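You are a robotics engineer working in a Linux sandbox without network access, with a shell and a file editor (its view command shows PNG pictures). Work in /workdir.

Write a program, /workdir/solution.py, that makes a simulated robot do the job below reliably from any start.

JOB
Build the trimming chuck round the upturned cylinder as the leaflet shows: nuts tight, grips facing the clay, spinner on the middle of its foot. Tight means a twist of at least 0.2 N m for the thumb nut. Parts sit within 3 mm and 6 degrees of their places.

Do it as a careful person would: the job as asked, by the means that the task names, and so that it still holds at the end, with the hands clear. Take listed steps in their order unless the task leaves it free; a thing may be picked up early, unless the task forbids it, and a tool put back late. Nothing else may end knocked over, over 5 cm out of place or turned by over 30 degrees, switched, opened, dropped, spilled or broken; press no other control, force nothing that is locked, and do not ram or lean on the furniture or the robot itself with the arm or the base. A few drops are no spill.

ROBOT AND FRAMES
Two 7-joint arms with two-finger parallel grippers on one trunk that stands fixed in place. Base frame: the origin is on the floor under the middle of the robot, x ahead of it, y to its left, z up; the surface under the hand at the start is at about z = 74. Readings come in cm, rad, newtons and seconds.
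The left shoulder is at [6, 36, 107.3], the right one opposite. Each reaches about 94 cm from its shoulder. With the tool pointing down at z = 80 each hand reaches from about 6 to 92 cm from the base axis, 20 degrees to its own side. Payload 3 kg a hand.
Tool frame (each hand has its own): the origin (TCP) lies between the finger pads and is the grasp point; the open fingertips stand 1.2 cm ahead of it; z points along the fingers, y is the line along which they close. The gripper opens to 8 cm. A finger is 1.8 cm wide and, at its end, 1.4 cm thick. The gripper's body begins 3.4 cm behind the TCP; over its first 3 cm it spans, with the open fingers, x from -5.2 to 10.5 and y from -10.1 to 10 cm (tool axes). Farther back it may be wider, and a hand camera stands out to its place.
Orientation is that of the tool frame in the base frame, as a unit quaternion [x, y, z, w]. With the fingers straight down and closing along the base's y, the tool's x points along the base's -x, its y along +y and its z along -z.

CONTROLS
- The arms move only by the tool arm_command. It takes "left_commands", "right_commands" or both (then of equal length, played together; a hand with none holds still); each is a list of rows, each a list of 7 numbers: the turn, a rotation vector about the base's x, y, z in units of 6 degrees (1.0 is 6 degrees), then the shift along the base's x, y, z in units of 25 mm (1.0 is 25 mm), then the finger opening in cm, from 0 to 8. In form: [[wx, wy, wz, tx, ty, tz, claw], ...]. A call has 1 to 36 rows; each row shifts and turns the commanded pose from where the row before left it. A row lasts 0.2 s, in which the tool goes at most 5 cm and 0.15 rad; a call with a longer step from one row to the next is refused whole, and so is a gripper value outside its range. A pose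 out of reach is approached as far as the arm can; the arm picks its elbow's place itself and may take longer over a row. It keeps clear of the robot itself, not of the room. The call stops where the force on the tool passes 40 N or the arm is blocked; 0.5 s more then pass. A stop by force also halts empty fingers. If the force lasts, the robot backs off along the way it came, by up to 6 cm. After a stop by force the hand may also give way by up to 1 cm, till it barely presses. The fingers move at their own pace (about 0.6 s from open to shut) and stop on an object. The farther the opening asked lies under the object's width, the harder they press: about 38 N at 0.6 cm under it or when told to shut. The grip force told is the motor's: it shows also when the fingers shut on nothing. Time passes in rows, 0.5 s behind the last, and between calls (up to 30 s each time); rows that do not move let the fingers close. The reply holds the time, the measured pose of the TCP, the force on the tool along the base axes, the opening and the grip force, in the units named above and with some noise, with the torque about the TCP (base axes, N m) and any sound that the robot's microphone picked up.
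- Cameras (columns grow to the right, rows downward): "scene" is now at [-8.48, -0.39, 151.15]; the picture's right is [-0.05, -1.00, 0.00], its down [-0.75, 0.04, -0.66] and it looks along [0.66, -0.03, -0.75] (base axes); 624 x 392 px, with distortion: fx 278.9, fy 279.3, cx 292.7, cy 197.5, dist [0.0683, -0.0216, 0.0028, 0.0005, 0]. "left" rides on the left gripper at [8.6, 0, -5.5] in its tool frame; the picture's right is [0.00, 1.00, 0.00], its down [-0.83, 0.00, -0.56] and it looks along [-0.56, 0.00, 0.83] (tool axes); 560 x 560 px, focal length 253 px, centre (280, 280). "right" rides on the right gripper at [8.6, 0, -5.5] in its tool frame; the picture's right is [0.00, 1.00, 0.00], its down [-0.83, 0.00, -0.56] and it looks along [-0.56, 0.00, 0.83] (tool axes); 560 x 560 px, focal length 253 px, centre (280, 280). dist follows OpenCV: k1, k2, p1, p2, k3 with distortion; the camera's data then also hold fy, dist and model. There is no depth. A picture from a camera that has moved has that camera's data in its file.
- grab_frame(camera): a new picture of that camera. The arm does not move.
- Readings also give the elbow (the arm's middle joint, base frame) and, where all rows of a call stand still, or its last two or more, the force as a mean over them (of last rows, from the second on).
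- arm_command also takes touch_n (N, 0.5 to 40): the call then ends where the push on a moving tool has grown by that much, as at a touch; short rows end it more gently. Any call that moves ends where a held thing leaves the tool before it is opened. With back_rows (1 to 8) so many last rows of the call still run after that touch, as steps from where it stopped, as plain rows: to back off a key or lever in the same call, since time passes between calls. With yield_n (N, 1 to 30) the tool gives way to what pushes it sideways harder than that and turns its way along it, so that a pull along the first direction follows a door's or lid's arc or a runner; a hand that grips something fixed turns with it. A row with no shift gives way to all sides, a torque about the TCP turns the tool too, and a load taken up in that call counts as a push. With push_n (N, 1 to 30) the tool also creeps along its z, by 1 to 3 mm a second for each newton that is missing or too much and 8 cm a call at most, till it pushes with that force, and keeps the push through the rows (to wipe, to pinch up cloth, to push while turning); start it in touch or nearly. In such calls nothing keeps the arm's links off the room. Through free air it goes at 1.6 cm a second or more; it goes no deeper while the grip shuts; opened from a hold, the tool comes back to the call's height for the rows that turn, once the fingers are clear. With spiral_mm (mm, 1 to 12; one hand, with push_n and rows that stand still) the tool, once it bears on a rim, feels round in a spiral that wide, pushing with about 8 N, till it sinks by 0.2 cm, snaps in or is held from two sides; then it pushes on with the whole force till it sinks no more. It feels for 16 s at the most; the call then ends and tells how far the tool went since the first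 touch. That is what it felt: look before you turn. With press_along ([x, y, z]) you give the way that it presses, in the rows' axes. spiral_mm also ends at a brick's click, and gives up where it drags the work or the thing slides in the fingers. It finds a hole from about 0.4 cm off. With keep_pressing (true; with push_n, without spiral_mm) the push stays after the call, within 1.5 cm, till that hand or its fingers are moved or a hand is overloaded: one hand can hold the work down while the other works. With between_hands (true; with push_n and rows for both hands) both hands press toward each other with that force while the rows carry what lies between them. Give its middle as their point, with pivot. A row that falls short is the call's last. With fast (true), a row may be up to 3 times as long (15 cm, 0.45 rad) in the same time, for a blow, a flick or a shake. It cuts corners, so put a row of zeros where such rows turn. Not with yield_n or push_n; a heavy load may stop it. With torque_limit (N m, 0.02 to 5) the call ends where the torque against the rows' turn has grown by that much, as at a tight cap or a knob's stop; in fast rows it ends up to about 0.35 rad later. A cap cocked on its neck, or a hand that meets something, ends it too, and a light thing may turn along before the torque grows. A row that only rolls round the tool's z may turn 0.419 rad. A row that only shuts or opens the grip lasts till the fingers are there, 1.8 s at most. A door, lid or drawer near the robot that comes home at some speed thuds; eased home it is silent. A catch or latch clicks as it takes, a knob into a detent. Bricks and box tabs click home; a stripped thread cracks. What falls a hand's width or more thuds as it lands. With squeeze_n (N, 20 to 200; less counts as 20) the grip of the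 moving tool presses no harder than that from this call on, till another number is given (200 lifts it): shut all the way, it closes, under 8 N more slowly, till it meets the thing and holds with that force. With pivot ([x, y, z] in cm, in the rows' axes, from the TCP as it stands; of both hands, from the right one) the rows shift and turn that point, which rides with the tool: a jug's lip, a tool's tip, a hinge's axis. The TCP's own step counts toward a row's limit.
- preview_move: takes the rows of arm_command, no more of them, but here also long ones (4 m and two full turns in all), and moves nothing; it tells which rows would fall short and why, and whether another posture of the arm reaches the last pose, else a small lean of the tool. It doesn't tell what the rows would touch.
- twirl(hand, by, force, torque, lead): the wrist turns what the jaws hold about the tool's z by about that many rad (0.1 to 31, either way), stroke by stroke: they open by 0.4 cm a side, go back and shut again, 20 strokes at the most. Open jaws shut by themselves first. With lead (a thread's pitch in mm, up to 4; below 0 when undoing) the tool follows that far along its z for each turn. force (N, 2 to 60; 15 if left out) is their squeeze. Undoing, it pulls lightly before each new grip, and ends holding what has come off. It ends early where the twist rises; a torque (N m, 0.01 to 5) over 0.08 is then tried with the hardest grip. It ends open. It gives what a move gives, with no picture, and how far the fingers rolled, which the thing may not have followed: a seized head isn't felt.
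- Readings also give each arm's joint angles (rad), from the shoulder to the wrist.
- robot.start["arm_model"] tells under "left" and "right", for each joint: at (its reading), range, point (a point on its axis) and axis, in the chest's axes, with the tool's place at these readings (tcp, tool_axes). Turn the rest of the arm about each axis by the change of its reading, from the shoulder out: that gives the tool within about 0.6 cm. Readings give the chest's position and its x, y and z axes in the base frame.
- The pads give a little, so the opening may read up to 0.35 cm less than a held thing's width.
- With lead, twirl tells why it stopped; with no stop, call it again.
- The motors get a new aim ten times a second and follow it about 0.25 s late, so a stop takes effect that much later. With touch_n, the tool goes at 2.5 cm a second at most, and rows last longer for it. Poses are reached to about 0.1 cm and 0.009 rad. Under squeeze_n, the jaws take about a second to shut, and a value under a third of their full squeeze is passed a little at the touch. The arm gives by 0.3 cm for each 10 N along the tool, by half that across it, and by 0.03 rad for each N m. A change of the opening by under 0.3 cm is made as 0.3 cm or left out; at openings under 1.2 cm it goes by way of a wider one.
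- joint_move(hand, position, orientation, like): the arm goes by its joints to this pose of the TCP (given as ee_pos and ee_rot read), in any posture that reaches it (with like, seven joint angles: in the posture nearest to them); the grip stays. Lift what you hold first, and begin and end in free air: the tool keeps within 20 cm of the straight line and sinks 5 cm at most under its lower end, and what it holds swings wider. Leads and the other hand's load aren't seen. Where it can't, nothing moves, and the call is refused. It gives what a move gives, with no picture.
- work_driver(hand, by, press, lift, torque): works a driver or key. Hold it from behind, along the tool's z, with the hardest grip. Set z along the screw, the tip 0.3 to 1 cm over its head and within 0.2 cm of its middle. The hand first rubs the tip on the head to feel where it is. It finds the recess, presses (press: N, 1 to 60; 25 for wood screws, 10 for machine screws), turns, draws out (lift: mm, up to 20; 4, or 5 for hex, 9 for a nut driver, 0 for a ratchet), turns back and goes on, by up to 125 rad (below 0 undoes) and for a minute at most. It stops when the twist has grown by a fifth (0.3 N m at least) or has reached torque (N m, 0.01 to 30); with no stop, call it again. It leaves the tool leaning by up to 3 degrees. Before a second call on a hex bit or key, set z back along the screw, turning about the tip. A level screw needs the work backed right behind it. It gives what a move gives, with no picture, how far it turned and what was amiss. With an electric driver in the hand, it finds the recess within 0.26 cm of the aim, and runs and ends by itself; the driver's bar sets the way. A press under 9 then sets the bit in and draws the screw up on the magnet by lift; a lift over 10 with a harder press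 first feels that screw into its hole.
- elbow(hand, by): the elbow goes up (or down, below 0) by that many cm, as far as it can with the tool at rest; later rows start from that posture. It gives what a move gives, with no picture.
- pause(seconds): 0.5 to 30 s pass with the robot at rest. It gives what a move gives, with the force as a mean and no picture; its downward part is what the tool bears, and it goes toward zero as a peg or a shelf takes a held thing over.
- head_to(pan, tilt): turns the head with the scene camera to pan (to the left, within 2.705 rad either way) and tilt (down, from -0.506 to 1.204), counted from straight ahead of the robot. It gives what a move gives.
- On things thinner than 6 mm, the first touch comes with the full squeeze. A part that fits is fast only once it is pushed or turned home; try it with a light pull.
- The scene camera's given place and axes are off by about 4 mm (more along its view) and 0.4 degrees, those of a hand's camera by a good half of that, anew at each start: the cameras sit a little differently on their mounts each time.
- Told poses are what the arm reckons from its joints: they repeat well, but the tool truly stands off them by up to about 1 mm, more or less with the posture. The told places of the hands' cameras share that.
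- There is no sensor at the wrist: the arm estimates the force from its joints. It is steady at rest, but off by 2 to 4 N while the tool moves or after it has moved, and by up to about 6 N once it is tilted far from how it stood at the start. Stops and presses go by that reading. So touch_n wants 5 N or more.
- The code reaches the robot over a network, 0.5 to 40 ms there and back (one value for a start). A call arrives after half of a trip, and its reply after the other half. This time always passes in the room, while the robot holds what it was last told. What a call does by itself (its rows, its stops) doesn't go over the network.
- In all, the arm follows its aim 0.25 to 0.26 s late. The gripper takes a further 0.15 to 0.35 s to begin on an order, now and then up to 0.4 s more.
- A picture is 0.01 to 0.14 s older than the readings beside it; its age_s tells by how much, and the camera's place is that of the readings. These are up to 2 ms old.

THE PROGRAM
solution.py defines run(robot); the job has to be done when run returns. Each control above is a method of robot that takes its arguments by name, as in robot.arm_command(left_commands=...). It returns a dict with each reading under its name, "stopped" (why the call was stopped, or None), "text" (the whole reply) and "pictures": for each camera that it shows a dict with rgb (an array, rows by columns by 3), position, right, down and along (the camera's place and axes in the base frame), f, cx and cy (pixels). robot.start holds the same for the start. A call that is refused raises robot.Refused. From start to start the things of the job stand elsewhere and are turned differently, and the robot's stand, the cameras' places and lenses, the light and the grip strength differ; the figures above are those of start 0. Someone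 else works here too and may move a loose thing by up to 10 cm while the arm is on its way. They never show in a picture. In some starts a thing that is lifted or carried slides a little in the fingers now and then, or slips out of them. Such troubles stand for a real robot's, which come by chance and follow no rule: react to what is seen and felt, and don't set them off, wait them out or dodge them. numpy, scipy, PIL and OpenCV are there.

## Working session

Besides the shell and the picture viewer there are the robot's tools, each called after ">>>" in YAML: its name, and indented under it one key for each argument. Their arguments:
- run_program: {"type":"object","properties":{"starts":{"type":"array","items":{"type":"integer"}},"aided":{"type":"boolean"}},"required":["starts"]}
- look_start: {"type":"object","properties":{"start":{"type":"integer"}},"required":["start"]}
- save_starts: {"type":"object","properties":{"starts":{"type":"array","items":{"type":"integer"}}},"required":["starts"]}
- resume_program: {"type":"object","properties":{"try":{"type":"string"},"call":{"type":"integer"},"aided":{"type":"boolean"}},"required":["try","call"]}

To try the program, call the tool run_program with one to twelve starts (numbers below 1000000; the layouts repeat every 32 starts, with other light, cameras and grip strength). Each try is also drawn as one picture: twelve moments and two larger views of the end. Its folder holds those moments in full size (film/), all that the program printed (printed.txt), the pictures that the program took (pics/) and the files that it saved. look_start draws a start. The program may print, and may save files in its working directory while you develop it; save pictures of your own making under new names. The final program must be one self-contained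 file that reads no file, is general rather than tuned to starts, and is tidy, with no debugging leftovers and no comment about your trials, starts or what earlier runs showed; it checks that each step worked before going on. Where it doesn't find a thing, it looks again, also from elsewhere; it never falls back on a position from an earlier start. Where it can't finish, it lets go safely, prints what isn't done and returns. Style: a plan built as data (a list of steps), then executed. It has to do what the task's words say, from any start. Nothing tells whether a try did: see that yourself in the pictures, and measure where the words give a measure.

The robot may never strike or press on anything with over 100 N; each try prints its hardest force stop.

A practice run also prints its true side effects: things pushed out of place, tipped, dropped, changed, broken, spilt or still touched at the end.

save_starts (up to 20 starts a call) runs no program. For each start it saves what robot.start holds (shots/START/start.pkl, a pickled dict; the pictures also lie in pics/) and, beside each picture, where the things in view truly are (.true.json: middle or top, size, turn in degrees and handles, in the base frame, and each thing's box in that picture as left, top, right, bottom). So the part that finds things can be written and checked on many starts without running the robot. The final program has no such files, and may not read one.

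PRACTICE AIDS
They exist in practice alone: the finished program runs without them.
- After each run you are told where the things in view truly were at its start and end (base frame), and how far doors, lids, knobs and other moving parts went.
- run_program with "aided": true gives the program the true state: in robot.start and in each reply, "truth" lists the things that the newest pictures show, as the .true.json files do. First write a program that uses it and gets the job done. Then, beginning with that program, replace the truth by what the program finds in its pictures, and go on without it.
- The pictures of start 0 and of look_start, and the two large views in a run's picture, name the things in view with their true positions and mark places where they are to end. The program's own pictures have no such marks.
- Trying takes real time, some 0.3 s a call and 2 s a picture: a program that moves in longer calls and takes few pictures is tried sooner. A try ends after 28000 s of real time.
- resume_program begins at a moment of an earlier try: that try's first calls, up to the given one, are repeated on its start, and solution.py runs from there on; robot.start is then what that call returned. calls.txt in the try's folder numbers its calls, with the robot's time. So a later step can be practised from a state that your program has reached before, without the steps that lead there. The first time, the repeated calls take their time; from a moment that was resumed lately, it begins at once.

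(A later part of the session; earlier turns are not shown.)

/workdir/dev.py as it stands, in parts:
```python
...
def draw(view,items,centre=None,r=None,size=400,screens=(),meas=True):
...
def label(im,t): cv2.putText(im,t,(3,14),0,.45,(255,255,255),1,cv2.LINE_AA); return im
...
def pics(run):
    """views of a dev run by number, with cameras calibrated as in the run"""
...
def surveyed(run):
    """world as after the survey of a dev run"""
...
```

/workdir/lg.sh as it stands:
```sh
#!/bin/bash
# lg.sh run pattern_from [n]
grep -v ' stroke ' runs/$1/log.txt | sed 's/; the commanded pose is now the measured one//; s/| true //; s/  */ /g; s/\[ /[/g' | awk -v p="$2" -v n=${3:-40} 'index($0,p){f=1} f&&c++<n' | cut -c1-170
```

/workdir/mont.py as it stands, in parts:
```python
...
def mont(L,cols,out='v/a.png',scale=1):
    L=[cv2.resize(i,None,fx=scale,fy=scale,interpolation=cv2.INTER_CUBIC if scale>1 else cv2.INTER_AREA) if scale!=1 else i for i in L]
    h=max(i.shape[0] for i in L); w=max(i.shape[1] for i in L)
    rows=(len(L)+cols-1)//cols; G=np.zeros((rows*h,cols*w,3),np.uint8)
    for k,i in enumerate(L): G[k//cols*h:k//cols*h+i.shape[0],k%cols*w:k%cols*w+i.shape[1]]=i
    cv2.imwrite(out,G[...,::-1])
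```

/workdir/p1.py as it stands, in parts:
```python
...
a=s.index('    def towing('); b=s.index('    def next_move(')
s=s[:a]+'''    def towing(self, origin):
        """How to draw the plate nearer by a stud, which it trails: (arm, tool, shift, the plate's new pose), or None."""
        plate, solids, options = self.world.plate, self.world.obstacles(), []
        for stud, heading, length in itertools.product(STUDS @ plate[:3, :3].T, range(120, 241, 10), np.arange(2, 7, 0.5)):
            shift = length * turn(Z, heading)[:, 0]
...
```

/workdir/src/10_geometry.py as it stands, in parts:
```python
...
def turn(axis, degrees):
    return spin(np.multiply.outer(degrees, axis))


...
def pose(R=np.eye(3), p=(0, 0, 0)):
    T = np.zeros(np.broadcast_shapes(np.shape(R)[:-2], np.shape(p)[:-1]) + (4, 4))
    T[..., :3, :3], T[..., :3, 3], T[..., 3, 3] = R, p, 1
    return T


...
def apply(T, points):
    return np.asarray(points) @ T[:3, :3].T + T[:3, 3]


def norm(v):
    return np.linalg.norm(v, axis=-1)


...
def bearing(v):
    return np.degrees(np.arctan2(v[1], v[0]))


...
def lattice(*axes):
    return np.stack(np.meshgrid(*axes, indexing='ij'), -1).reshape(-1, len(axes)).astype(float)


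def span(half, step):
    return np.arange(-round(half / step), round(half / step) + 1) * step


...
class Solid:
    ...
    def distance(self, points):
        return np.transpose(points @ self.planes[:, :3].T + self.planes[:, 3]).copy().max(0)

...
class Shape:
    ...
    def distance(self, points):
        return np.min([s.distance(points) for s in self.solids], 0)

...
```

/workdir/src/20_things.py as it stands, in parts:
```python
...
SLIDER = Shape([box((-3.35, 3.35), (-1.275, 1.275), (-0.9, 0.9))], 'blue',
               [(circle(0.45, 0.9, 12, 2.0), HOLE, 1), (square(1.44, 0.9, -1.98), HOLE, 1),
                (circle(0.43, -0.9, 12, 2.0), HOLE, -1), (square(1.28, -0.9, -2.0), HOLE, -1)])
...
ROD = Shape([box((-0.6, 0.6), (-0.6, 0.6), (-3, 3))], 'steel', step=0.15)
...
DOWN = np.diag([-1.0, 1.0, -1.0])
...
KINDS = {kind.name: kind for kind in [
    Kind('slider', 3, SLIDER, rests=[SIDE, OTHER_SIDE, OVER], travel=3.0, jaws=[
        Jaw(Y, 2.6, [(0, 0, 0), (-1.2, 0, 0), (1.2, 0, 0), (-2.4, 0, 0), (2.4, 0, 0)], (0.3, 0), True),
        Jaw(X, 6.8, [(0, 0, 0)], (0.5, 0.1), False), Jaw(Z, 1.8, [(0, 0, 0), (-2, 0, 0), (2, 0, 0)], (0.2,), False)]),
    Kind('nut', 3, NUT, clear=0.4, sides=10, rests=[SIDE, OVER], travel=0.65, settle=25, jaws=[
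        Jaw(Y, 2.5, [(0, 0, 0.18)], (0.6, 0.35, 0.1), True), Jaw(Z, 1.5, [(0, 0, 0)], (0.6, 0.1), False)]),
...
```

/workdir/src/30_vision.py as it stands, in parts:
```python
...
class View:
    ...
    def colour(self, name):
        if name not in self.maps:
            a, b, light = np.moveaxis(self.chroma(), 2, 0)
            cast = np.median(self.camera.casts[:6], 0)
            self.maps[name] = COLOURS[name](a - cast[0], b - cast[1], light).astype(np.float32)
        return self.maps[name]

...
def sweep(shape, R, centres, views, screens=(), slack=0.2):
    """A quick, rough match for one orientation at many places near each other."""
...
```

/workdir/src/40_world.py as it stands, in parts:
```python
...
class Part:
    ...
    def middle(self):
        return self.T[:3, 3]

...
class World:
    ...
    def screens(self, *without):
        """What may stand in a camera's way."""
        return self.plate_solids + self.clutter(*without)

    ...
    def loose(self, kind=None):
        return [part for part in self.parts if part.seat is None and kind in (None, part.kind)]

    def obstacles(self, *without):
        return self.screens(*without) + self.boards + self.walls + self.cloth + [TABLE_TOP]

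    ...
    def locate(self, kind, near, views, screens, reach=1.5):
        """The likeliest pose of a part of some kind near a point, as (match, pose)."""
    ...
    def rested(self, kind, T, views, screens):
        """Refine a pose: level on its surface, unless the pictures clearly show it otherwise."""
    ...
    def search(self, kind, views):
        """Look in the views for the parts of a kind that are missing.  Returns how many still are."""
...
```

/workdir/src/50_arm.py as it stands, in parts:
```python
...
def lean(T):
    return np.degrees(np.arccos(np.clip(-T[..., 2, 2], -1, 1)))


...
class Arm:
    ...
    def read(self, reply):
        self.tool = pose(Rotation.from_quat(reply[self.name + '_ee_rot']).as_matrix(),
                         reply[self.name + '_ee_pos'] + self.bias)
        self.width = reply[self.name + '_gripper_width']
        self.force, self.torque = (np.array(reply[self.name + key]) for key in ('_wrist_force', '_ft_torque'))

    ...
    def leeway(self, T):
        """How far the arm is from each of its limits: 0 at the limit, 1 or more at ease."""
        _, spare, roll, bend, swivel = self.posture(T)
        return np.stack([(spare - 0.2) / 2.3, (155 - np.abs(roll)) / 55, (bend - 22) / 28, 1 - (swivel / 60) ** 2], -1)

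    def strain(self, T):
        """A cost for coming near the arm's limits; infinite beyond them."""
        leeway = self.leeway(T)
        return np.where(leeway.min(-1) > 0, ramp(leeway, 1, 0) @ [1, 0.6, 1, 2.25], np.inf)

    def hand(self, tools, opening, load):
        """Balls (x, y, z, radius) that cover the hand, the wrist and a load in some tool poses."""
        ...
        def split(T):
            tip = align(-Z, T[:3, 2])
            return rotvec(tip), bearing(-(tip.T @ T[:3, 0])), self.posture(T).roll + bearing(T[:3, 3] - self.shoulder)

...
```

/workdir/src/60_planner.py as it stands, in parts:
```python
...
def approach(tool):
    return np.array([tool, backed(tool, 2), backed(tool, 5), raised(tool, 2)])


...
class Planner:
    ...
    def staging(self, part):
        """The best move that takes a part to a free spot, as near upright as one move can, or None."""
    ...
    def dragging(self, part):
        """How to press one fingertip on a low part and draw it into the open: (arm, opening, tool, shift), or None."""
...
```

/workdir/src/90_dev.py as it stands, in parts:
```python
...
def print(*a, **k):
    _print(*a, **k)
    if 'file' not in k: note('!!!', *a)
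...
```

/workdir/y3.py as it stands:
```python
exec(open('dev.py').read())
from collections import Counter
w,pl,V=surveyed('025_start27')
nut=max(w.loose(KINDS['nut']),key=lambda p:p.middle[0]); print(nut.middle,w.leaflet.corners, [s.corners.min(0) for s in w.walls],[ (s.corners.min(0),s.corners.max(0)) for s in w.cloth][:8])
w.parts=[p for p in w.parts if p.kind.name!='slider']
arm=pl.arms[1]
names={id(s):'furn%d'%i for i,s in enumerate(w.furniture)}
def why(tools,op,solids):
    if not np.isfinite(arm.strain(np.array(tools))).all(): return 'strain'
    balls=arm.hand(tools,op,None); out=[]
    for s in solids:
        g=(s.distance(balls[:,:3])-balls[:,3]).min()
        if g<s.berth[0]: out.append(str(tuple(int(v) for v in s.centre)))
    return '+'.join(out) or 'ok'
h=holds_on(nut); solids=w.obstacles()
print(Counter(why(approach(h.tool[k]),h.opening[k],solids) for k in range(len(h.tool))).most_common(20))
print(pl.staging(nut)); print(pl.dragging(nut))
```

```bash
cd /workdir && cat >> y3.py <<'E'
w.parts=[p for p in w.parts if p.kind.name!='nut' or p is nut]; solids=w.obstacles()
print('---'); print(pl.staging(nut)); print(pl.dragging(nut))
def slack(tools,op,solids):
    balls=arm.hand(tools,op,None)
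    return min(((s.distance(balls[:,:3])-balls[:,3]).min()-s.berth[0],tuple(int(v) for v in s.centre)) for s in solids)
ok=[k for k in range(len(h.tool)) if np.isfinite(arm.strain(approach(h.tool[k]))).all()]
r=sorted(((slack(approach(h.tool[k]),h.opening[k],solids),k) for k in ok),reverse=True)[:6]
for s,k in r: print(s,lean(h.tool[k]).round(),h.tool[k][:3,:3].T.ravel(),h.opening[k])
part=nut; solids=w.obstacles(part)
corners = apply(part.T, part.kind.shape.corners)
top = np.r_[part.middle[:2], corners[:, 2].max()]
yaw, roll, pitch, side = lattice(range(0, 360, 5), span(28, 7), span(56, 4), (-1, 0, 1)).T
R = turn(Z, yaw) @ turn(X, roll) @ DOWN @ turn(Y, pitch)
tips = np.c_[-0.9 * np.sign(pitch), 4.7 * side, 1.2 + 0 * side]
tools, openings = pose(R, top - (R @ tips[..., None])[..., 0]), 8 * np.abs(side)
ok=np.flatnonzero(np.isfinite(arm.strain(tools))); print(len(ok))
ok=np.random.default_rng(0).permutation(ok)[:4000]
r=sorted(((slack([tools[k]],openings[k],solids),k) for k in ok),reverse=True)[:12]
for s,k in r: print(s,yaw[k],roll[k],pitch[k],side[k],arm.leeway(tools[k]),slack(approach(tools[k]),openings[k],solids),np.isfinite(arm.strain(approach(tools[k]))))
E
python3 y3.py | sed -n '/^---/,$p'
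```

```text
---
None
None
(np.float64(-0.7251871015460014), (80, 39, 77)) 48.0 [ 0.48 -0.46  0.74 -0.69 -0.72 -0.    0.54 -0.51 -0.67] 4.96666665395899
(np.float64(-0.7251871015460014), (80, 39, 77)) 48.0 [ 0.48 -0.46  0.74 -0.69 -0.72 -0.    0.54 -0.51 -0.67] 4.06666665395899
(np.float64(-0.7255868797883411), (80, 39, 77)) 48.0 [ 0.48 -0.46  0.74 -0.69 -0.72 -0.    0.54 -0.51 -0.67] 4.96666665395899
(np.float64(-0.7255868797883411), (80, 39, 77)) 48.0 [ 0.48 -0.46  0.74 -0.69 -0.72 -0.    0.54 -0.51 -0.67] 4.06666665395899
(np.float64(-0.725986658030688), (80, 39, 77)) 48.0 [ 0.48 -0.46  0.74 -0.69 -0.72 -0.    0.54 -0.51 -0.67] 4.96666665395899
(np.float64(-0.725986658030688), (80, 39, 77)) 48.0 [ 0.48 -0.46  0.74 -0.69 -0.72 -0.    0.54 -0.51 -0.67] 4.06666665395899
9202
(np.float64(0.10370221704519766), (96, 13, 87)) 125.0 14.0 44.0 -1.0 [0.03 0.02 1.91 0.39] (np.float64(0.10370221704519766), (96, 13, 87)) [ True  True  True False]
(np.float64(-0.024963294713980413), (80, 39, 77)) 125.0 14.0 48.0 -1.0 [0.2  0.06 1.86 0.28] (np.float64(-0.06474686438826495), (80, 46, 77)) [ True  True  True  True]
(np.float64(-0.06757437988592187), (80, 39, 75)) 315.0 7.0 -32.0 0.0 [0.2  2.49 1.26 0.83] (np.float64(-0.06757437988592187), (80, 39, 75)) [ True  True  True  True]
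(np.float64(-0.09771165949463378), (96, 13, 87)) 325.0 21.0 -36.0 -1.0 [0.26 2.61 0.69 0.94] (np.float64(-0.09771165949463378), (96, 13, 87)) [ True  True  True  True]
(np.float64(-0.137930660424455), (80, 39, 77)) 330.0 21.0 -44.0 -1.0 [0.59 2.55 0.43 0.86] (np.float64(-0.3892162347410238), (80, 39, 77)) [ True  True  True  True]
(np.float64(-0.15733609784224567), (96, 13, 87)) 315.0 28.0 -24.0 -1.0 [0.   2.62 0.83 1.  ] (np.float64(-0.15733609784224567), (96, 13, 87)) [ True  True  True  True]
(np.float64(-0.19795751203628809), (96, 13, 87)) 175.0 7.0 32.0 1.0 [0.15 0.02 1.03 0.92] (np.float64(-0.19795751203628809), (96, 13, 87)) [ True  True  True  True]
(np.float64(-0.22524355775039906), (80, 39, 77)) 295.0 0.0 -28.0 1.0 [0.29 2.21 1.86 0.79] (np.float64(-0.22524355775039906), (80, 39, 77)) [ True  True  True  True]
(np.float64(-0.23236646561377539), (80, 39, 77)) 310.0 7.0 -36.0 0.0 [0.16 2.32 1.29 0.72] (np.float64(-0.23236646561377539), (80, 39, 77)) [ True  True  True  True]
(np.float64(-0.2460252280906431), (96, 13, 87)) 330.0 21.0 -40.0 -1.0 [0.52 2.67 0.53 0.93] (np.float64(-0.2460252280906431), (96, 13, 87)) [ True  True  True  True]
(np.float64(-0.2503602575603483), (80, 33, 77)) 295.0 0.0 -24.0 1.0 [0.16 2.25 1.89 0.85] (np.float64(-0.2503602575603483), (80, 33, 77)) [ True  True  True  True]
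(np.float64(-0.26217839239388807), (80, 39, 77)) 135.0 0.0 44.0 0.0 [0.17 0.03 1.29 0.5 ] (np.float64(-0.26217839239388807), (80, 39, 77)) [ True  True  True  True]
```

```bash
cd /workdir && ./lg.sh 023_start19 '===== mount a rod 0' 40 | head -34; cat > y4.py <<'E'
exec(open('dev.py').read())
V=pics('023_start19'); ims=[]
T=pose(turn(Z,0),(40.1,3.92,77))
for n in (83,84,85,86,87,88):
    v=V(n); ims.append(label(draw(v,[],(40,3.9,77),4.5),str(n)))
for n in (83,84,85,86,87,88):
    v=V(n); ims.append(label(draw(v,[(ROD,T)],(40,3.9,77),4.5),str(n)))
if os.path.exists('v/a.png'): os.remove('v/a.png')
mont(ims,4)
E
cat mont.py; python3 y4.py
```

```text
[1145s c542 p82] ===== mount a rod 0 
[1148s c544 p83] follow rod 0.44 0.36 11.06 | at [39.88 3.93 77.33] yaw -0 tilt 11
[1148s c544 p83] move rod left True 0.8 lean 8 3 open 3.0 
[1149s c546 p84] follow rod 0.55 0.42 11.06 | at [40.14 3.9 77. ] yaw -0 tilt 0
[1149s c546 p84] move rod left True 0.6 lean 0 0 open 3.0 
[1151s c548 p85] follow rod 0.4 0.38 10.92 | at [39.77 3.93 77.1 ] yaw -1 tilt 11
[1151s c548 p85] move rod left True 0.8 lean 8 3 open 3.0 
[1152s c550 p86] follow rod 0.41 0.28 2.55 | at [39.52 3.96 76.99] yaw -1 tilt 13
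[1152s c550 p86] move rod left True 0.9 lean 8 5 open 3.0 
[1154s c552 p87] follow rod 0.45 0.62 13.43 | at [40.14 3.9 77. ] yaw -0 tilt 0
[1161s c557 p87] gripped 1.19 [0.6 -0.2 1.7] 
[1161s c558 p88] record 0.01 -0.14 [-0.18 0.01 0.2 ] [0.09 1.39 0. ] | at [40.14 3.92 77. ] yaw -0 tilt 0
[1166s c561 p89] load [-0.05 0.06 0.07] [-0. 0. 0.06] [0. 0. 0.] | at [69.18 2.75 83.83] yaw -1 tilt 0
[1166s c561 p89] plate 1.0 0.02 0.08 
[1173s c565 p89] touch 0.11 [2.9 -1.2 1.9] [0.1 0.02] 
[1178s c570 p90] plate 0.8 0.01 0.12 
[1178s c570 p90] home rod 0.44 [-0.02 -0.02 0. ] [0.08 0.13 0.46] | at [69.09 2.83 79.08] yaw -0 tilt 0
[1178s c570 p90] ===== mount a rod 120 
[1181s c572 p91] follow rod 0.57 0.37 0.11 | at [75.64 29.33 77.91] yaw 0 tilt 0
[1181s c572 p91] move rod left True 0.6 lean 0 0 open 3.0 
[1184s c574 p92] follow rod 0.24 0.19 0.64 | at [75.61 29.52 77.91] yaw 1 tilt 0
[1184s c574 p92] !!! mount a rod: the rod is not where it was 
[1190s c580 p94] follow rod 0.43 0.04 0.1 | at [75.63 29.37 77.91] yaw -0 tilt 0
[1190s c580 p94] move rod left True 0.6 lean 0 0 open 3.0 
[1192s c582 p95] follow rod 0.35 0.22 0.59 | at [75.61 29.59 77.91] yaw 0 tilt 0
[1201s c589 p95] gripped 1.17 [1.6 -0.3 0.3] 
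[1201s c590 p96] record 0.53 -0.1 [0.11 -0.01 -0.22] [-0.25 -5.84 -0.16] | at [75.61 29.59 77.91] yaw 0 tilt 0
[1206s c593 p97] load [0.56 0.56 0.56] [-0. 0. -0.] [-0. 0. 0.] | at [61.02 7.65 83.78] yaw 29 tilt 0
[1206s c593 p97] plate 0.97 0.05 0.15 
[1210s c597 p97] touch 1.8 [1.3 0. 0.5] [0.03 0.04] 
[1212s c599 p98] load [0.58 0.58 0.59] [-0. 0. -0.] [0. -0. -0.] | at [61.01 7.56 83.91] yaw 29 tilt 0
[1212s c599 p98] plate 0.98 0.02 0.09 
[1217s c603 p98] touch 1.83 [1.5 0.3 -0.3] [0.02 0.08] 
[1220s c604 p98] STOP stopped in row 2 (left hand): it sank and bears again, or is held from two sides 
import cv2,numpy as np
def mont(L,cols,out='v/a.png',scale=1):
    L=[cv2.resize(i,None,fx=scale,fy=scale,interpolation=cv2.INTER_CUBIC if scale>1 else cv2.INTER_AREA) if scale!=1 else i for i in L]
    h=max(i.shape[0] for i in L); w=max(i.shape[1] for i in L)
    rows=(len(L)+cols-1)//cols; G=np.zeros((rows*h,cols*w,3),np.uint8)
    for k,i in enumerate(L): G[k//cols*h:k//cols*h+i.shape[0],k%cols*w:k%cols*w+i.shape[1]]=i
    cv2.imwrite(out,G[...,::-1])
```

View /workdir/v/a.png

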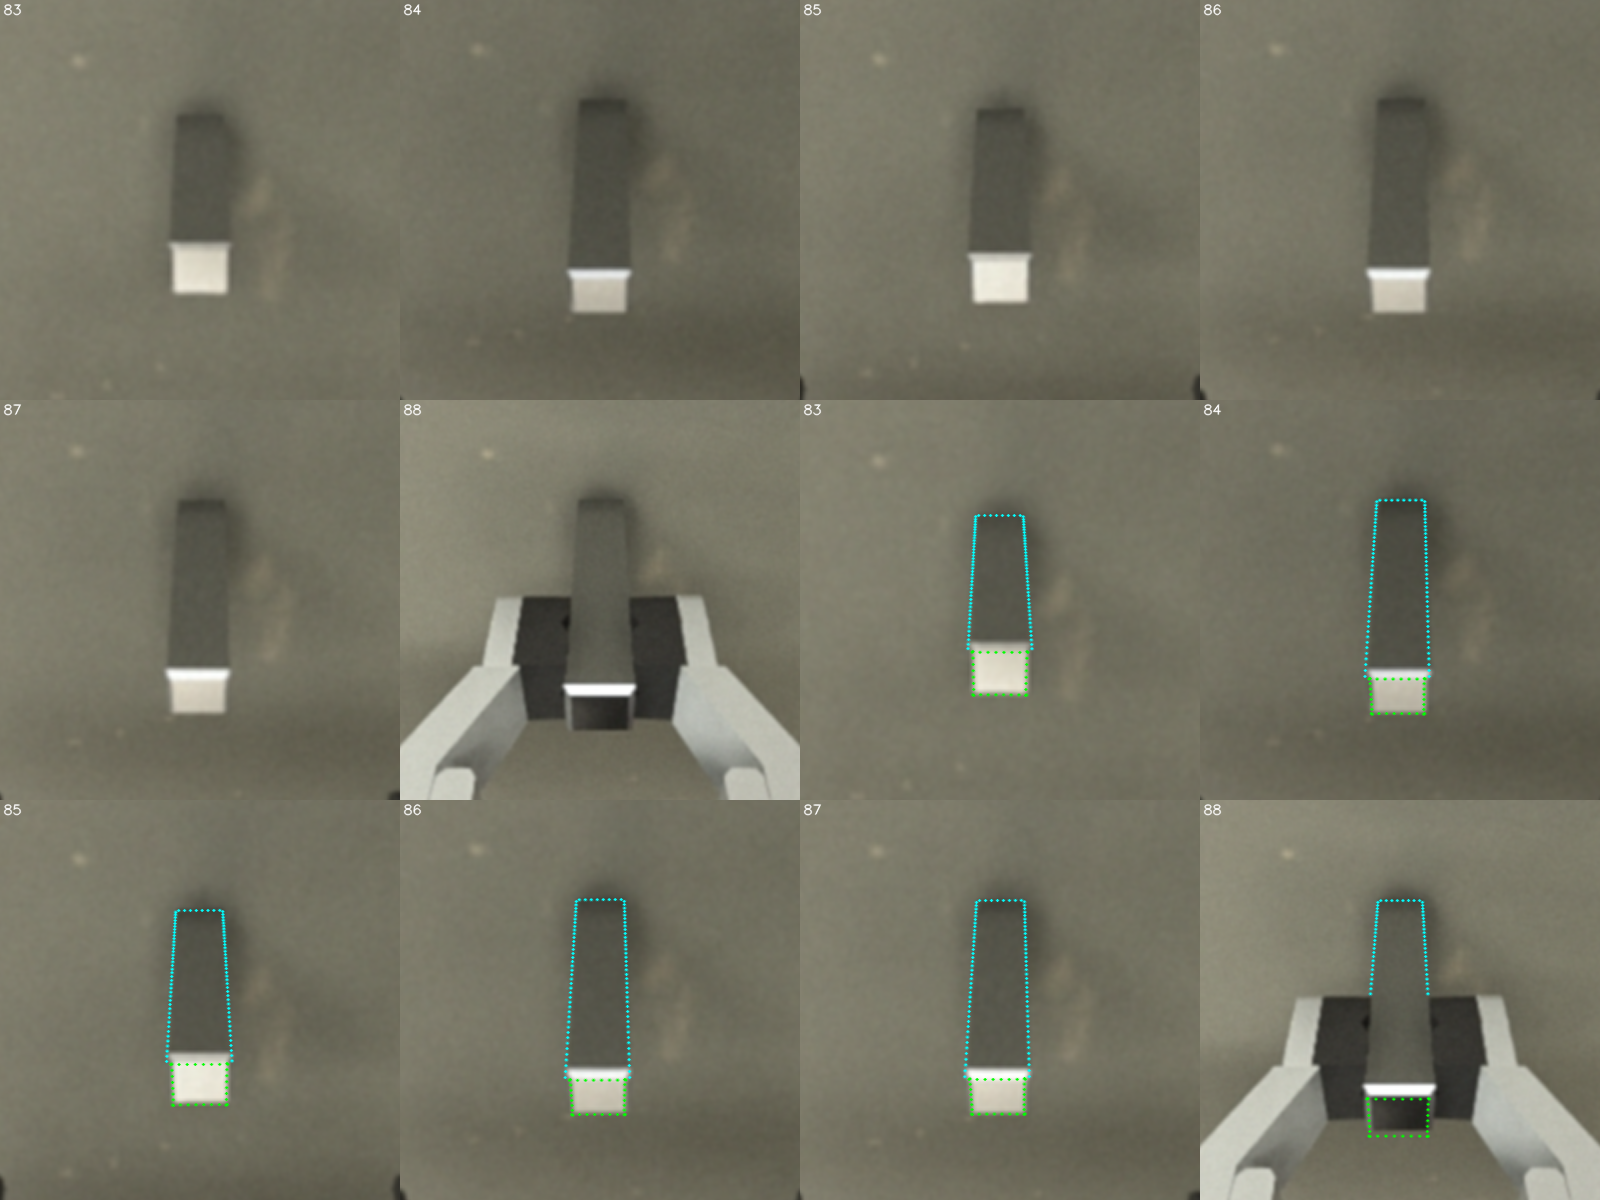

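```bash
cd /workdir && cat > y5.py <<'E'
import glob,re,collections,numpy as np,sys
D=collections.defaultdict(list)
for f in sorted(sum([glob.glob(f'runs/{p}_*/log.txt') for p in sys.argv[1:]],[])):
    for l in open(f):
        m=re.search(r'p(\d+)\] (follow|home) (\w+) (-?[\d.]+)',l)
        if m: D[m[2],m[3]].append((float(m[4]),f.split('/')[1][9:]+':'+m[1]))
        m=re.search(r'p(\d+)\] (plate|gauge) (-?[\d.]+)',l)
        if m: D[m[2],''].append((float(m[3]),f.split('/')[1][9:]+':'+m[1]))
for k in sorted(D):
    v=sorted(D[k]); print(k,len(v),'median',v[len(v)//2][0],' '.join(f'{a}@{b}' for a,b in v[:9]))
E
python3 y5.py 023 025; grep -h ' lag ' runs/025*/log.txt | awk '{printf "%s ",$5}'
```

```text
('follow', 'cushion') 33 median 0.72 0.16@20:61 0.59@20:63 0.6@20:60 0.6@23:67 0.61@20:64 0.62@23:66 0.63@22:73 0.64@31:74 0.65@29:67
('follow', 'cylinder') 36 median 0.56 0.33@25:94 0.41@24:87 0.41@24:88 0.44@29:89 0.45@17:86 0.45@30:98 0.46@17:85 0.47@24:89 0.47@25:93
('follow', 'grip') 112 median 0.93 0.53@21:104 0.53@21:105 0.57@18:107 0.63@18:106 0.64@18:108 0.66@22:102 0.73@22:113 0.73@23:98 0.74@21:115
('follow', 'nut') 146 median 0.91 -0.58@19:43 0.17@23:34 0.34@30:32 0.34@30:34 0.36@30:49 0.37@30:36 0.37@30:47 0.4@30:38 0.41@20:42
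('follow', 'rod') 106 median 0.62 0.24@19:92 0.35@19:95 0.35@21:78 0.37@22:91 0.39@28:83 0.39@29:72 0.39@31:80 0.4@19:85 0.4@21:72
('follow', 'slider') 120 median 0.79 -0.0@31:17 0.02@31:25 0.1@29:24 0.15@22:18 0.21@25:23 0.4@29:32 0.41@23:28 0.41@23:29 0.51@23:27
('follow', 'spinner') 39 median 0.83 0.2@17:110 0.57@29:114 0.58@20:109 0.58@20:111 0.64@22:120 0.65@20:110 0.74@24:109 0.74@29:120 0.74@29:123
('gauge', '') 178 median 0.88 0.68@23:53 0.7@17:49 0.7@23:43 0.73@21:43 0.73@23:55 0.74@16:66 0.75@31:45 0.76@17:58 0.76@21:55
('home', 'cushion') 14 median 0.65 0.52@22:76 0.6@26:75 0.61@17:65 0.62@18:69 0.62@19:82 0.63@31:78 0.64@24:71 0.65@25:66 0.67@28:66
('home', 'cylinder') 14 median 0.6 0.52@18:92 0.53@20:88 0.56@17:89 0.56@21:95 0.56@31:101 0.59@25:97 0.6@24:92 0.6@26:98 0.64@30:102
('home', 'grip') 44 median 0.73 -1.0@22:105 -0.08@17:94 0.38@23:97 0.44@29:98 0.49@24:97 0.49@25:102 0.54@20:108 0.55@18:97 0.55@22:111
('home', 'nut') 45 median 0.95 0.8@23:61 0.82@21:61 0.84@16:65 0.86@22:44 0.87@23:51 0.88@23:40 0.88@25:57 0.9@25:39 0.9@30:55
('home', 'rod') 47 median 0.39 0.14@22:82 0.15@28:81 0.16@21:82 0.16@25:71 0.17@22:89 0.18@19:99 0.18@25:77 0.18@29:76 0.18@29:82
('home', 'slider') 48 median 0.75 0.54@21:26 0.56@29:37 0.61@23:26 0.61@28:27 0.63@17:26 0.63@19:21 0.64@25:29 0.64@27:21 0.64@29:22
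('home', 'spinner') 16 median 0.91 0.8@20:114 0.8@23:116 0.81@28:115 0.88@22:123 0.88@24:112 0.88@29:119 0.88@30:128 0.91@29:120 0.91@29:126
('plate', '') 668 median 0.89 0.43@23:65 0.46@22:104 0.47@22:105 0.52@23:97 0.53@21:64 0.53@23:43 0.54@21:44 0.56@18:44 0.56@22:47
23 24 24 25 24 23 24 24 23 23 23 24 25 23 23 24 23 23 24 24 23 24 23 24 22 25 23 24 23 24 24 24 23 23 24 
```

```bash
cd /workdir && ./lg.sh 025_start30 '===== mount a nut' 400 | grep -v -e ' plate ' -e ' load ' | grep -B3 -A2 'not where' | head -50; echo; ./lg.sh 025_start31 '===== mount a sl' 400 | grep -v -e ' plate ' -e ' load ' | grep -B4 -A3 '!!! mount' | head -60
```

```text
[183s c107 p31] ===== mount a nut 0 
[187s c109 p32] follow nut 0.34 0.13 0.73 | at [47.01 15.13 74.74] yaw 11 tilt 0
[187s c109 p32] !!! mount a nut: the nut is not where it was 
[194s c115 p34] follow nut 0.34 0.06 0.47 | at [47.01 15.16 74.74] yaw 10 tilt 0
[194s c115 p34] !!! mount a nut: the nut is not where it was 
[200s c121 p36] follow nut 0.37 0.06 0.4 | at [47.01 15.13 74.74] yaw 9 tilt 0
[200s c121 p36] !!! mount a nut: the nut is not where it was 
[207s c127 p38] follow nut 0.4 0.06 0.33 | at [47. 15.14 74.74] yaw 10 tilt 0
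[207s c127 p38] move nut left True 0.9 lean 0 0 open 4.3 
--
[520s c289 p46] lag 24 
[520s c289 p46] ===== mount a nut 120 
[524s c291 p47] follow nut 0.37 0.15 0.69 | at [50.78 48.38 74.74] yaw 18 tilt 0
[524s c291 p47] !!! mount a nut: the nut is not where it was 
[532s c297 p49] follow nut 0.36 0.07 0.83 | at [50.76 48.38 74.74] yaw 18 tilt 0
[532s c297 p49] !!! mount a nut: the nut is not where it was 
[539s c303 p51] follow nut 0.46 0.01 0.17 | at [50.8 48.35 74.74] yaw 18 tilt 0
[539s c303 p51] move nut left True 0.9 lean 0 0 open 4.3 

[64s c38 p16] ===== mount a slider 0 
[84s c40 p17] follow slider -0.0 0.61 0.2 | at [66.49 35.04 75.81] yaw -0 tilt 0
[84s c40 p17] !!! mount a slider: the slider is not where it was 
[92s c46 p19] follow slider 0.75 0.02 0.14 | at [66.08 34.52 75.82] yaw -0 tilt 0
[92s c46 p19] move slider left True 1.1 lean 0 0 open 4.4 
[94s c48 p20] follow slider 0.66 0.05 0.26 | at [66.07 34.49 75.85] yaw -0 tilt 0
--
[122s c68 p23] ===== mount a slider 120 
[128s c70 p24] follow slider 0.6 0.26 0.48 | at [82.25 51.54 75.1 ] yaw 161 tilt 0
[128s c70 p24] move slider left True 1.4 lean 0 0 open 4.4 
[129s c72 p25] follow slider 0.02 0.22 0.48 | at [82.34 51.55 74.91] yaw 161 tilt 0
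[129s c72 p25] !!! mount a slider: the slider is not where it was 
[140s c78 p27] follow slider 1.05 0.07 0.33 | at [47.55 33.84 74.91] yaw 13 tilt 0
[140s c78 p27] move slider left True 1.5 lean 0 0 open 4.4 
[147s c80 p28] follow slider 0.79 0.05 0.23 | at [47.53 33.87 74.94] yaw 14 tilt 0
--
[532s c291 p46] gauge 0.8 [-0.01 -0. -0.06] | at [75.04 7.91 78.76] yaw 10 tilt 0
[532s c291 p46] lag 23 
[532s c291 p46] ===== mount a nut 120 
[535s c293 p47] follow nut 0.89 0.23 0.68 | at [75.66 22.47 74.74] yaw -2 tilt 0
[535s c293 p47] !!! mount a nut: the nut cannot be taken 
[549s c297 p48] follow nut 0.95 0.08 15.63 | at [84.44 34.23 74.74] yaw -0 tilt 0
[551s c299 p49] follow nut 0.86 0.04 0.9 | at [75.65 22.51 74.74] yaw -1 tilt 0
[559s c301 p50] follow nut 0.93 0.02 0.3 | at [84.45 34.22 74.74] yaw -0 tilt 0
--
[847s c426 p62] dragged [-4.25 -0.05 0.03] [1.8 1.4 7.6] 
[850s c429 p63] follow nut 0.91 0.28 0.56 | at [71.38 22.4 74.74] yaw -3 tilt 0
[850s c429 p63] move nut left True 2.9 lean 0 0 open 3.4 
[855s c431 p64] follow nut 0.86 0.01 1.19 | at [71.38 22.39 74.75] yaw 34 tilt 0
[861s c435 p64] !!! mount a nut: the fingers met something by the nut 
[866s c439 p65] follow nut 0.89 0.01 0.14 | at [71.38 22.38 74.74] yaw -2 tilt 0
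[866s c439 p65] move nut left True 3.1 lean 8 8 open 4.3 
[868s c441 p66] follow nut 0.89 0.01 0.12 | at [71.39 22.39 74.74] yaw -2 tilt 0
```

```bash
cd /workdir && cat > y6.py <<'E'
exec(open('dev.py').read())
import re
def event(run,n,word='follow'):
    for l in open(f'runs/{run}/log.txt'):
        if f' p{n}] {word} ' in l:
            k=l.split(word)[1].split()[0]; m=re.search(r'at \[(.*?)\] yaw (-?\d+) tilt (\d+)',l)
            return KINDS[k],pose(turn(Z,float(m[2])),np.array(m[1].split(),float)),l.split(word)[1].split()[1]
def rn(s): return glob.glob(f'runs/02[35]_start{s}')[0][5:]
if __name__=='__main__':
    ims=[]
    for a in sys.argv[2:]:
        s,n=map(int,a.split(':')); V=pics(rn(s)); k,T,g=event(rn(s),n,sys.argv[1]); v=V(n)
        r=k.shape.radius*1.6
        ims.append(label(draw(v,[],T[:3,3],r,320),a+' '+g)); ims.append(draw(v,[(k.shape,T)],T[:3,3],r,320))
        c=v.colour(k.shape.colour); v.rgb=np.dstack([c*255]*3); ims.append(draw(v,[],T[:3,3],r,320))
    if os.path.exists('v/a.png'): os.remove('v/a.png')
    mont(ims,6)
E
python3 y6.py follow 30:32 30:47 31:17 31:25 29:24 22:18 25:23 20:61 17:110 23:34
```

```text
(no output)
```

View /workdir/v/a.png

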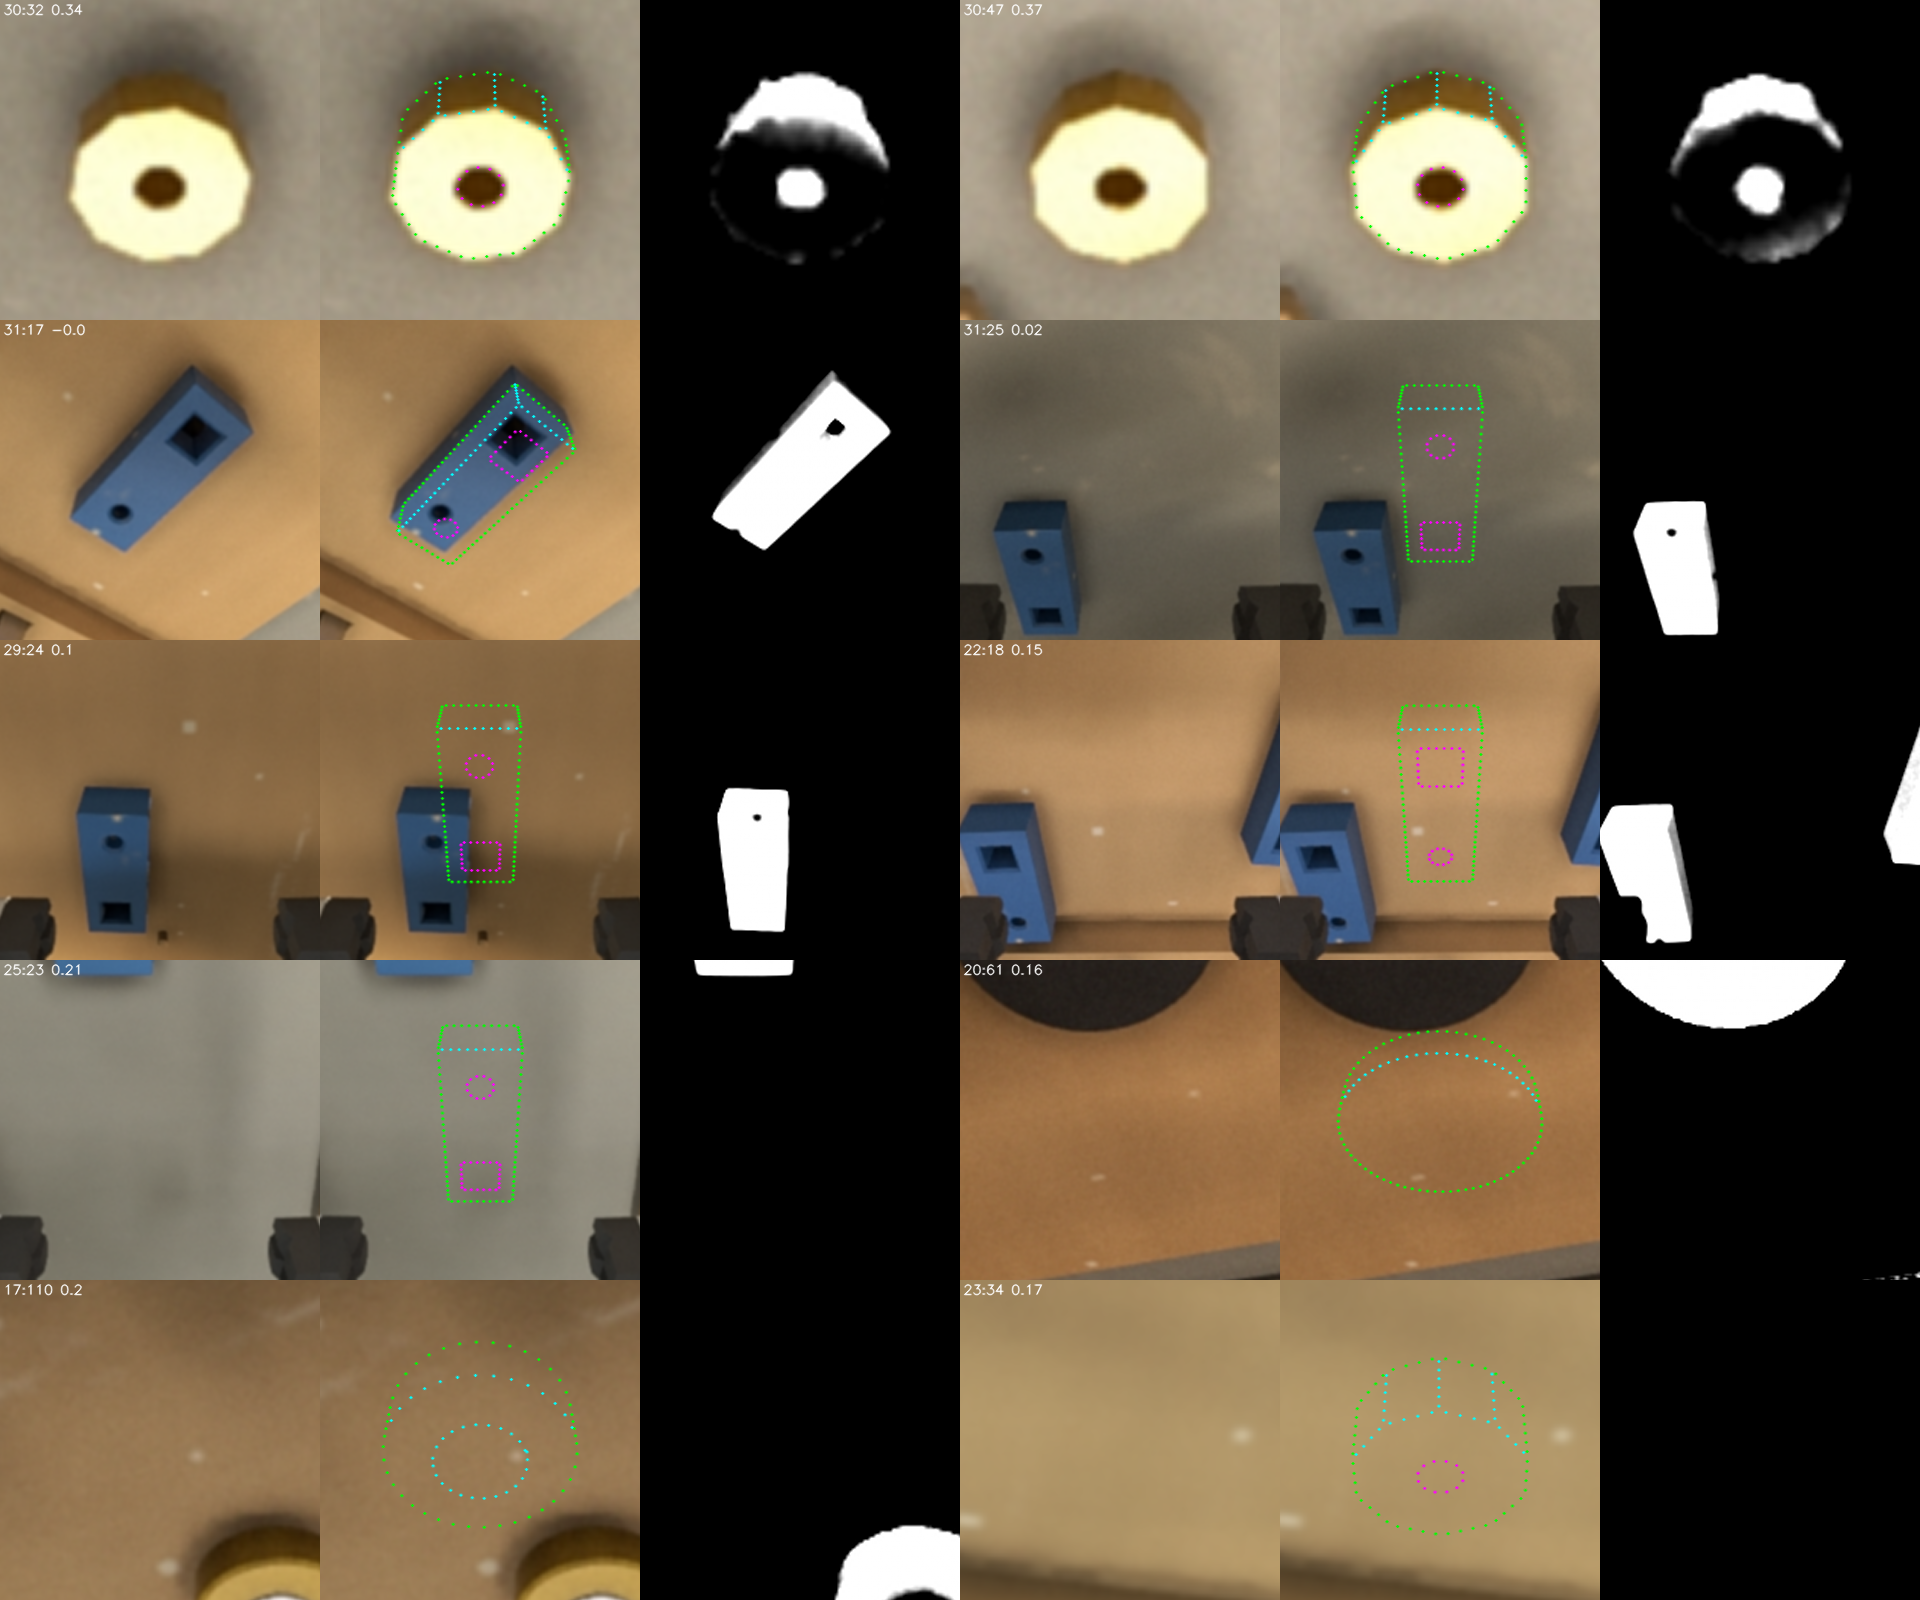

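```bash
cd /workdir && cat > y7.py <<'E'
exec(open('y6.py').read().split("if __name__")[0])
w,pl,V=surveyed('025_start31')
for p in w.parts: print(p.kind.name,p.middle,round(bearing(p.T[:,0])),p.upright)
p=min(w.loose(KINDS['slider']),key=lambda p:norm(p.middle-[66,34.5,75.8])); v=V(17); k=p.kind; sc=w.screens(p)
print(w.locate(k,p.middle,[v],sc)); print(w.rested(k,p.T,[v],sc))
grid = p.middle * [1, 1, 0] + lattice(span(1.5, 0.25), span(1.5, 0.25), [0])+75.8*Z
for R in k.orientations[0]:
    s=sweep(SLIDER,R,grid,[v],sc,.25); print(round(bearing(R[:,0])),s.max().round(2),grid[s.argmax()])
print(w.boards[0].corners,w.boards[1].corners)
E
python3 y7.py
```

```text
rod [76.13 28.05 77.9 ] 0 True
rod [76.15 34.55 77.9 ] 0 True
rod [76.17 41.05 77.89] 0 True
cylinder [72.14 -9.48 79.15] -24 True
slider [47.58 33.9  74.89] 13 True
slider [82.43 51.52 74.91] 161 True
slider [66.09 34.57 75.8 ] 0 True
grip [ 60.5  -33.88  74.98] -108 True
grip [54.97 -6.68 75.51] -70 True
grip [ 68.41 -29.58  75.66] 126 True
cushion [ 44.68 -13.8   74.46] -3 True
nut [84.52 34.2  74.74] 20 True
nut [46.96 49.93 74.74] 24 True
nut [75.66 22.38 74.96] -2 True
spinner [ 66.52 -23.44  75.57] 0 True
(np.float64(-0.004173777278671907), array([[ 1.  ,  0.01, -0.  , 66.49],
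       [-0.01,  1.  ,  0.  , 35.05],
       [ 0.  , -0.  ,  1.  , 75.81],
       [ 0.  ,  0.  ,  0.  ,  1.  ]]))
(np.float64(-0.005411125330332188), array([[ 1.  ,  0.01, -0.  , 66.49],
       [-0.01,  1.  ,  0.  , 35.04],
       [ 0.  , -0.  ,  1.  , 75.81],
       [ 0.  ,  0.  ,  0.  ,  1.  ]]))
0 1.96 [66.34 34.57 75.8 ]
12 1.18 [66.09 34.32 75.8 ]
24 0.68 [66.09 34.82 75.8 ]
36 0.19 [66.34 35.32 75.8 ]
48 0.13 [66.09 36.07 75.8 ]
60 0.39 [64.59 36.07 75.8 ]
72 0.42 [64.84 36.07 75.8 ]
84 0.56 [64.59 36.07 75.8 ]
96 0.17 [64.59 36.07 75.8 ]
108 0.29 [67.59 36.07 75.8 ]
120 0.29 [67.09 36.07 75.8 ]
132 0.24 [66.09 35.32 75.8 ]
144 0.61 [66.34 35.07 75.8 ]
156 0.75 [66.59 35.57 75.8 ]
168 1.27 [66.09 34.57 75.8 ]
180 1.94 [66.09 34.57 75.8 ]
-168 1.14 [66.34 34.32 75.8 ]
-156 0.63 [66.34 34.82 75.8 ]
-144 0.27 [66.09 33.82 75.8 ]
-132 0.07 [65.34 35.57 75.8 ]
-120 0.15 [67.34 33.07 75.8 ]
-108 0.29 [64.84 36.07 75.8 ]
-96 0.46 [64.59 36.07 75.8 ]
-84 0.2 [64.59 33.32 75.8 ]
-72 0.18 [67.34 36.07 75.8 ]
-60 0.19 [67.09 36.07 75.8 ]
-48 0.21 [66.09 35.32 75.8 ]
-36 0.45 [66.34 35.32 75.8 ]
-24 0.57 [66.34 35.57 75.8 ]
-12 1.3 [66.09 34.57 75.8 ]
[[52.61 24.12 74.01]
 [52.61 24.12 74.91]
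 [52.68 45.12 74.  ]
 [52.68 45.12 74.9 ]
 [79.61 24.04 74.  ]
 [79.61 24.04 74.9 ]
 [79.68 45.04 73.99]
 [79.68 45.04 74.89]] [[ 52.51 -28.91  74.02]
 [ 52.51 -28.91  74.92]
 [ 52.5   -7.91  73.97]
 [ 52.5   -7.91  74.87]
 [ 79.51 -28.91  74.02]
 [ 79.51 -28.9   74.92]
 [ 79.5   -7.91  73.97]
 [ 79.5   -7.9   74.87]]
```

```bash
cd /workdir && python3 y6.py home 22:82 28:81 21:82 25:71 22:89 19:99 25:77 29:76 29:82 18:75
```

```text
(no output)
```

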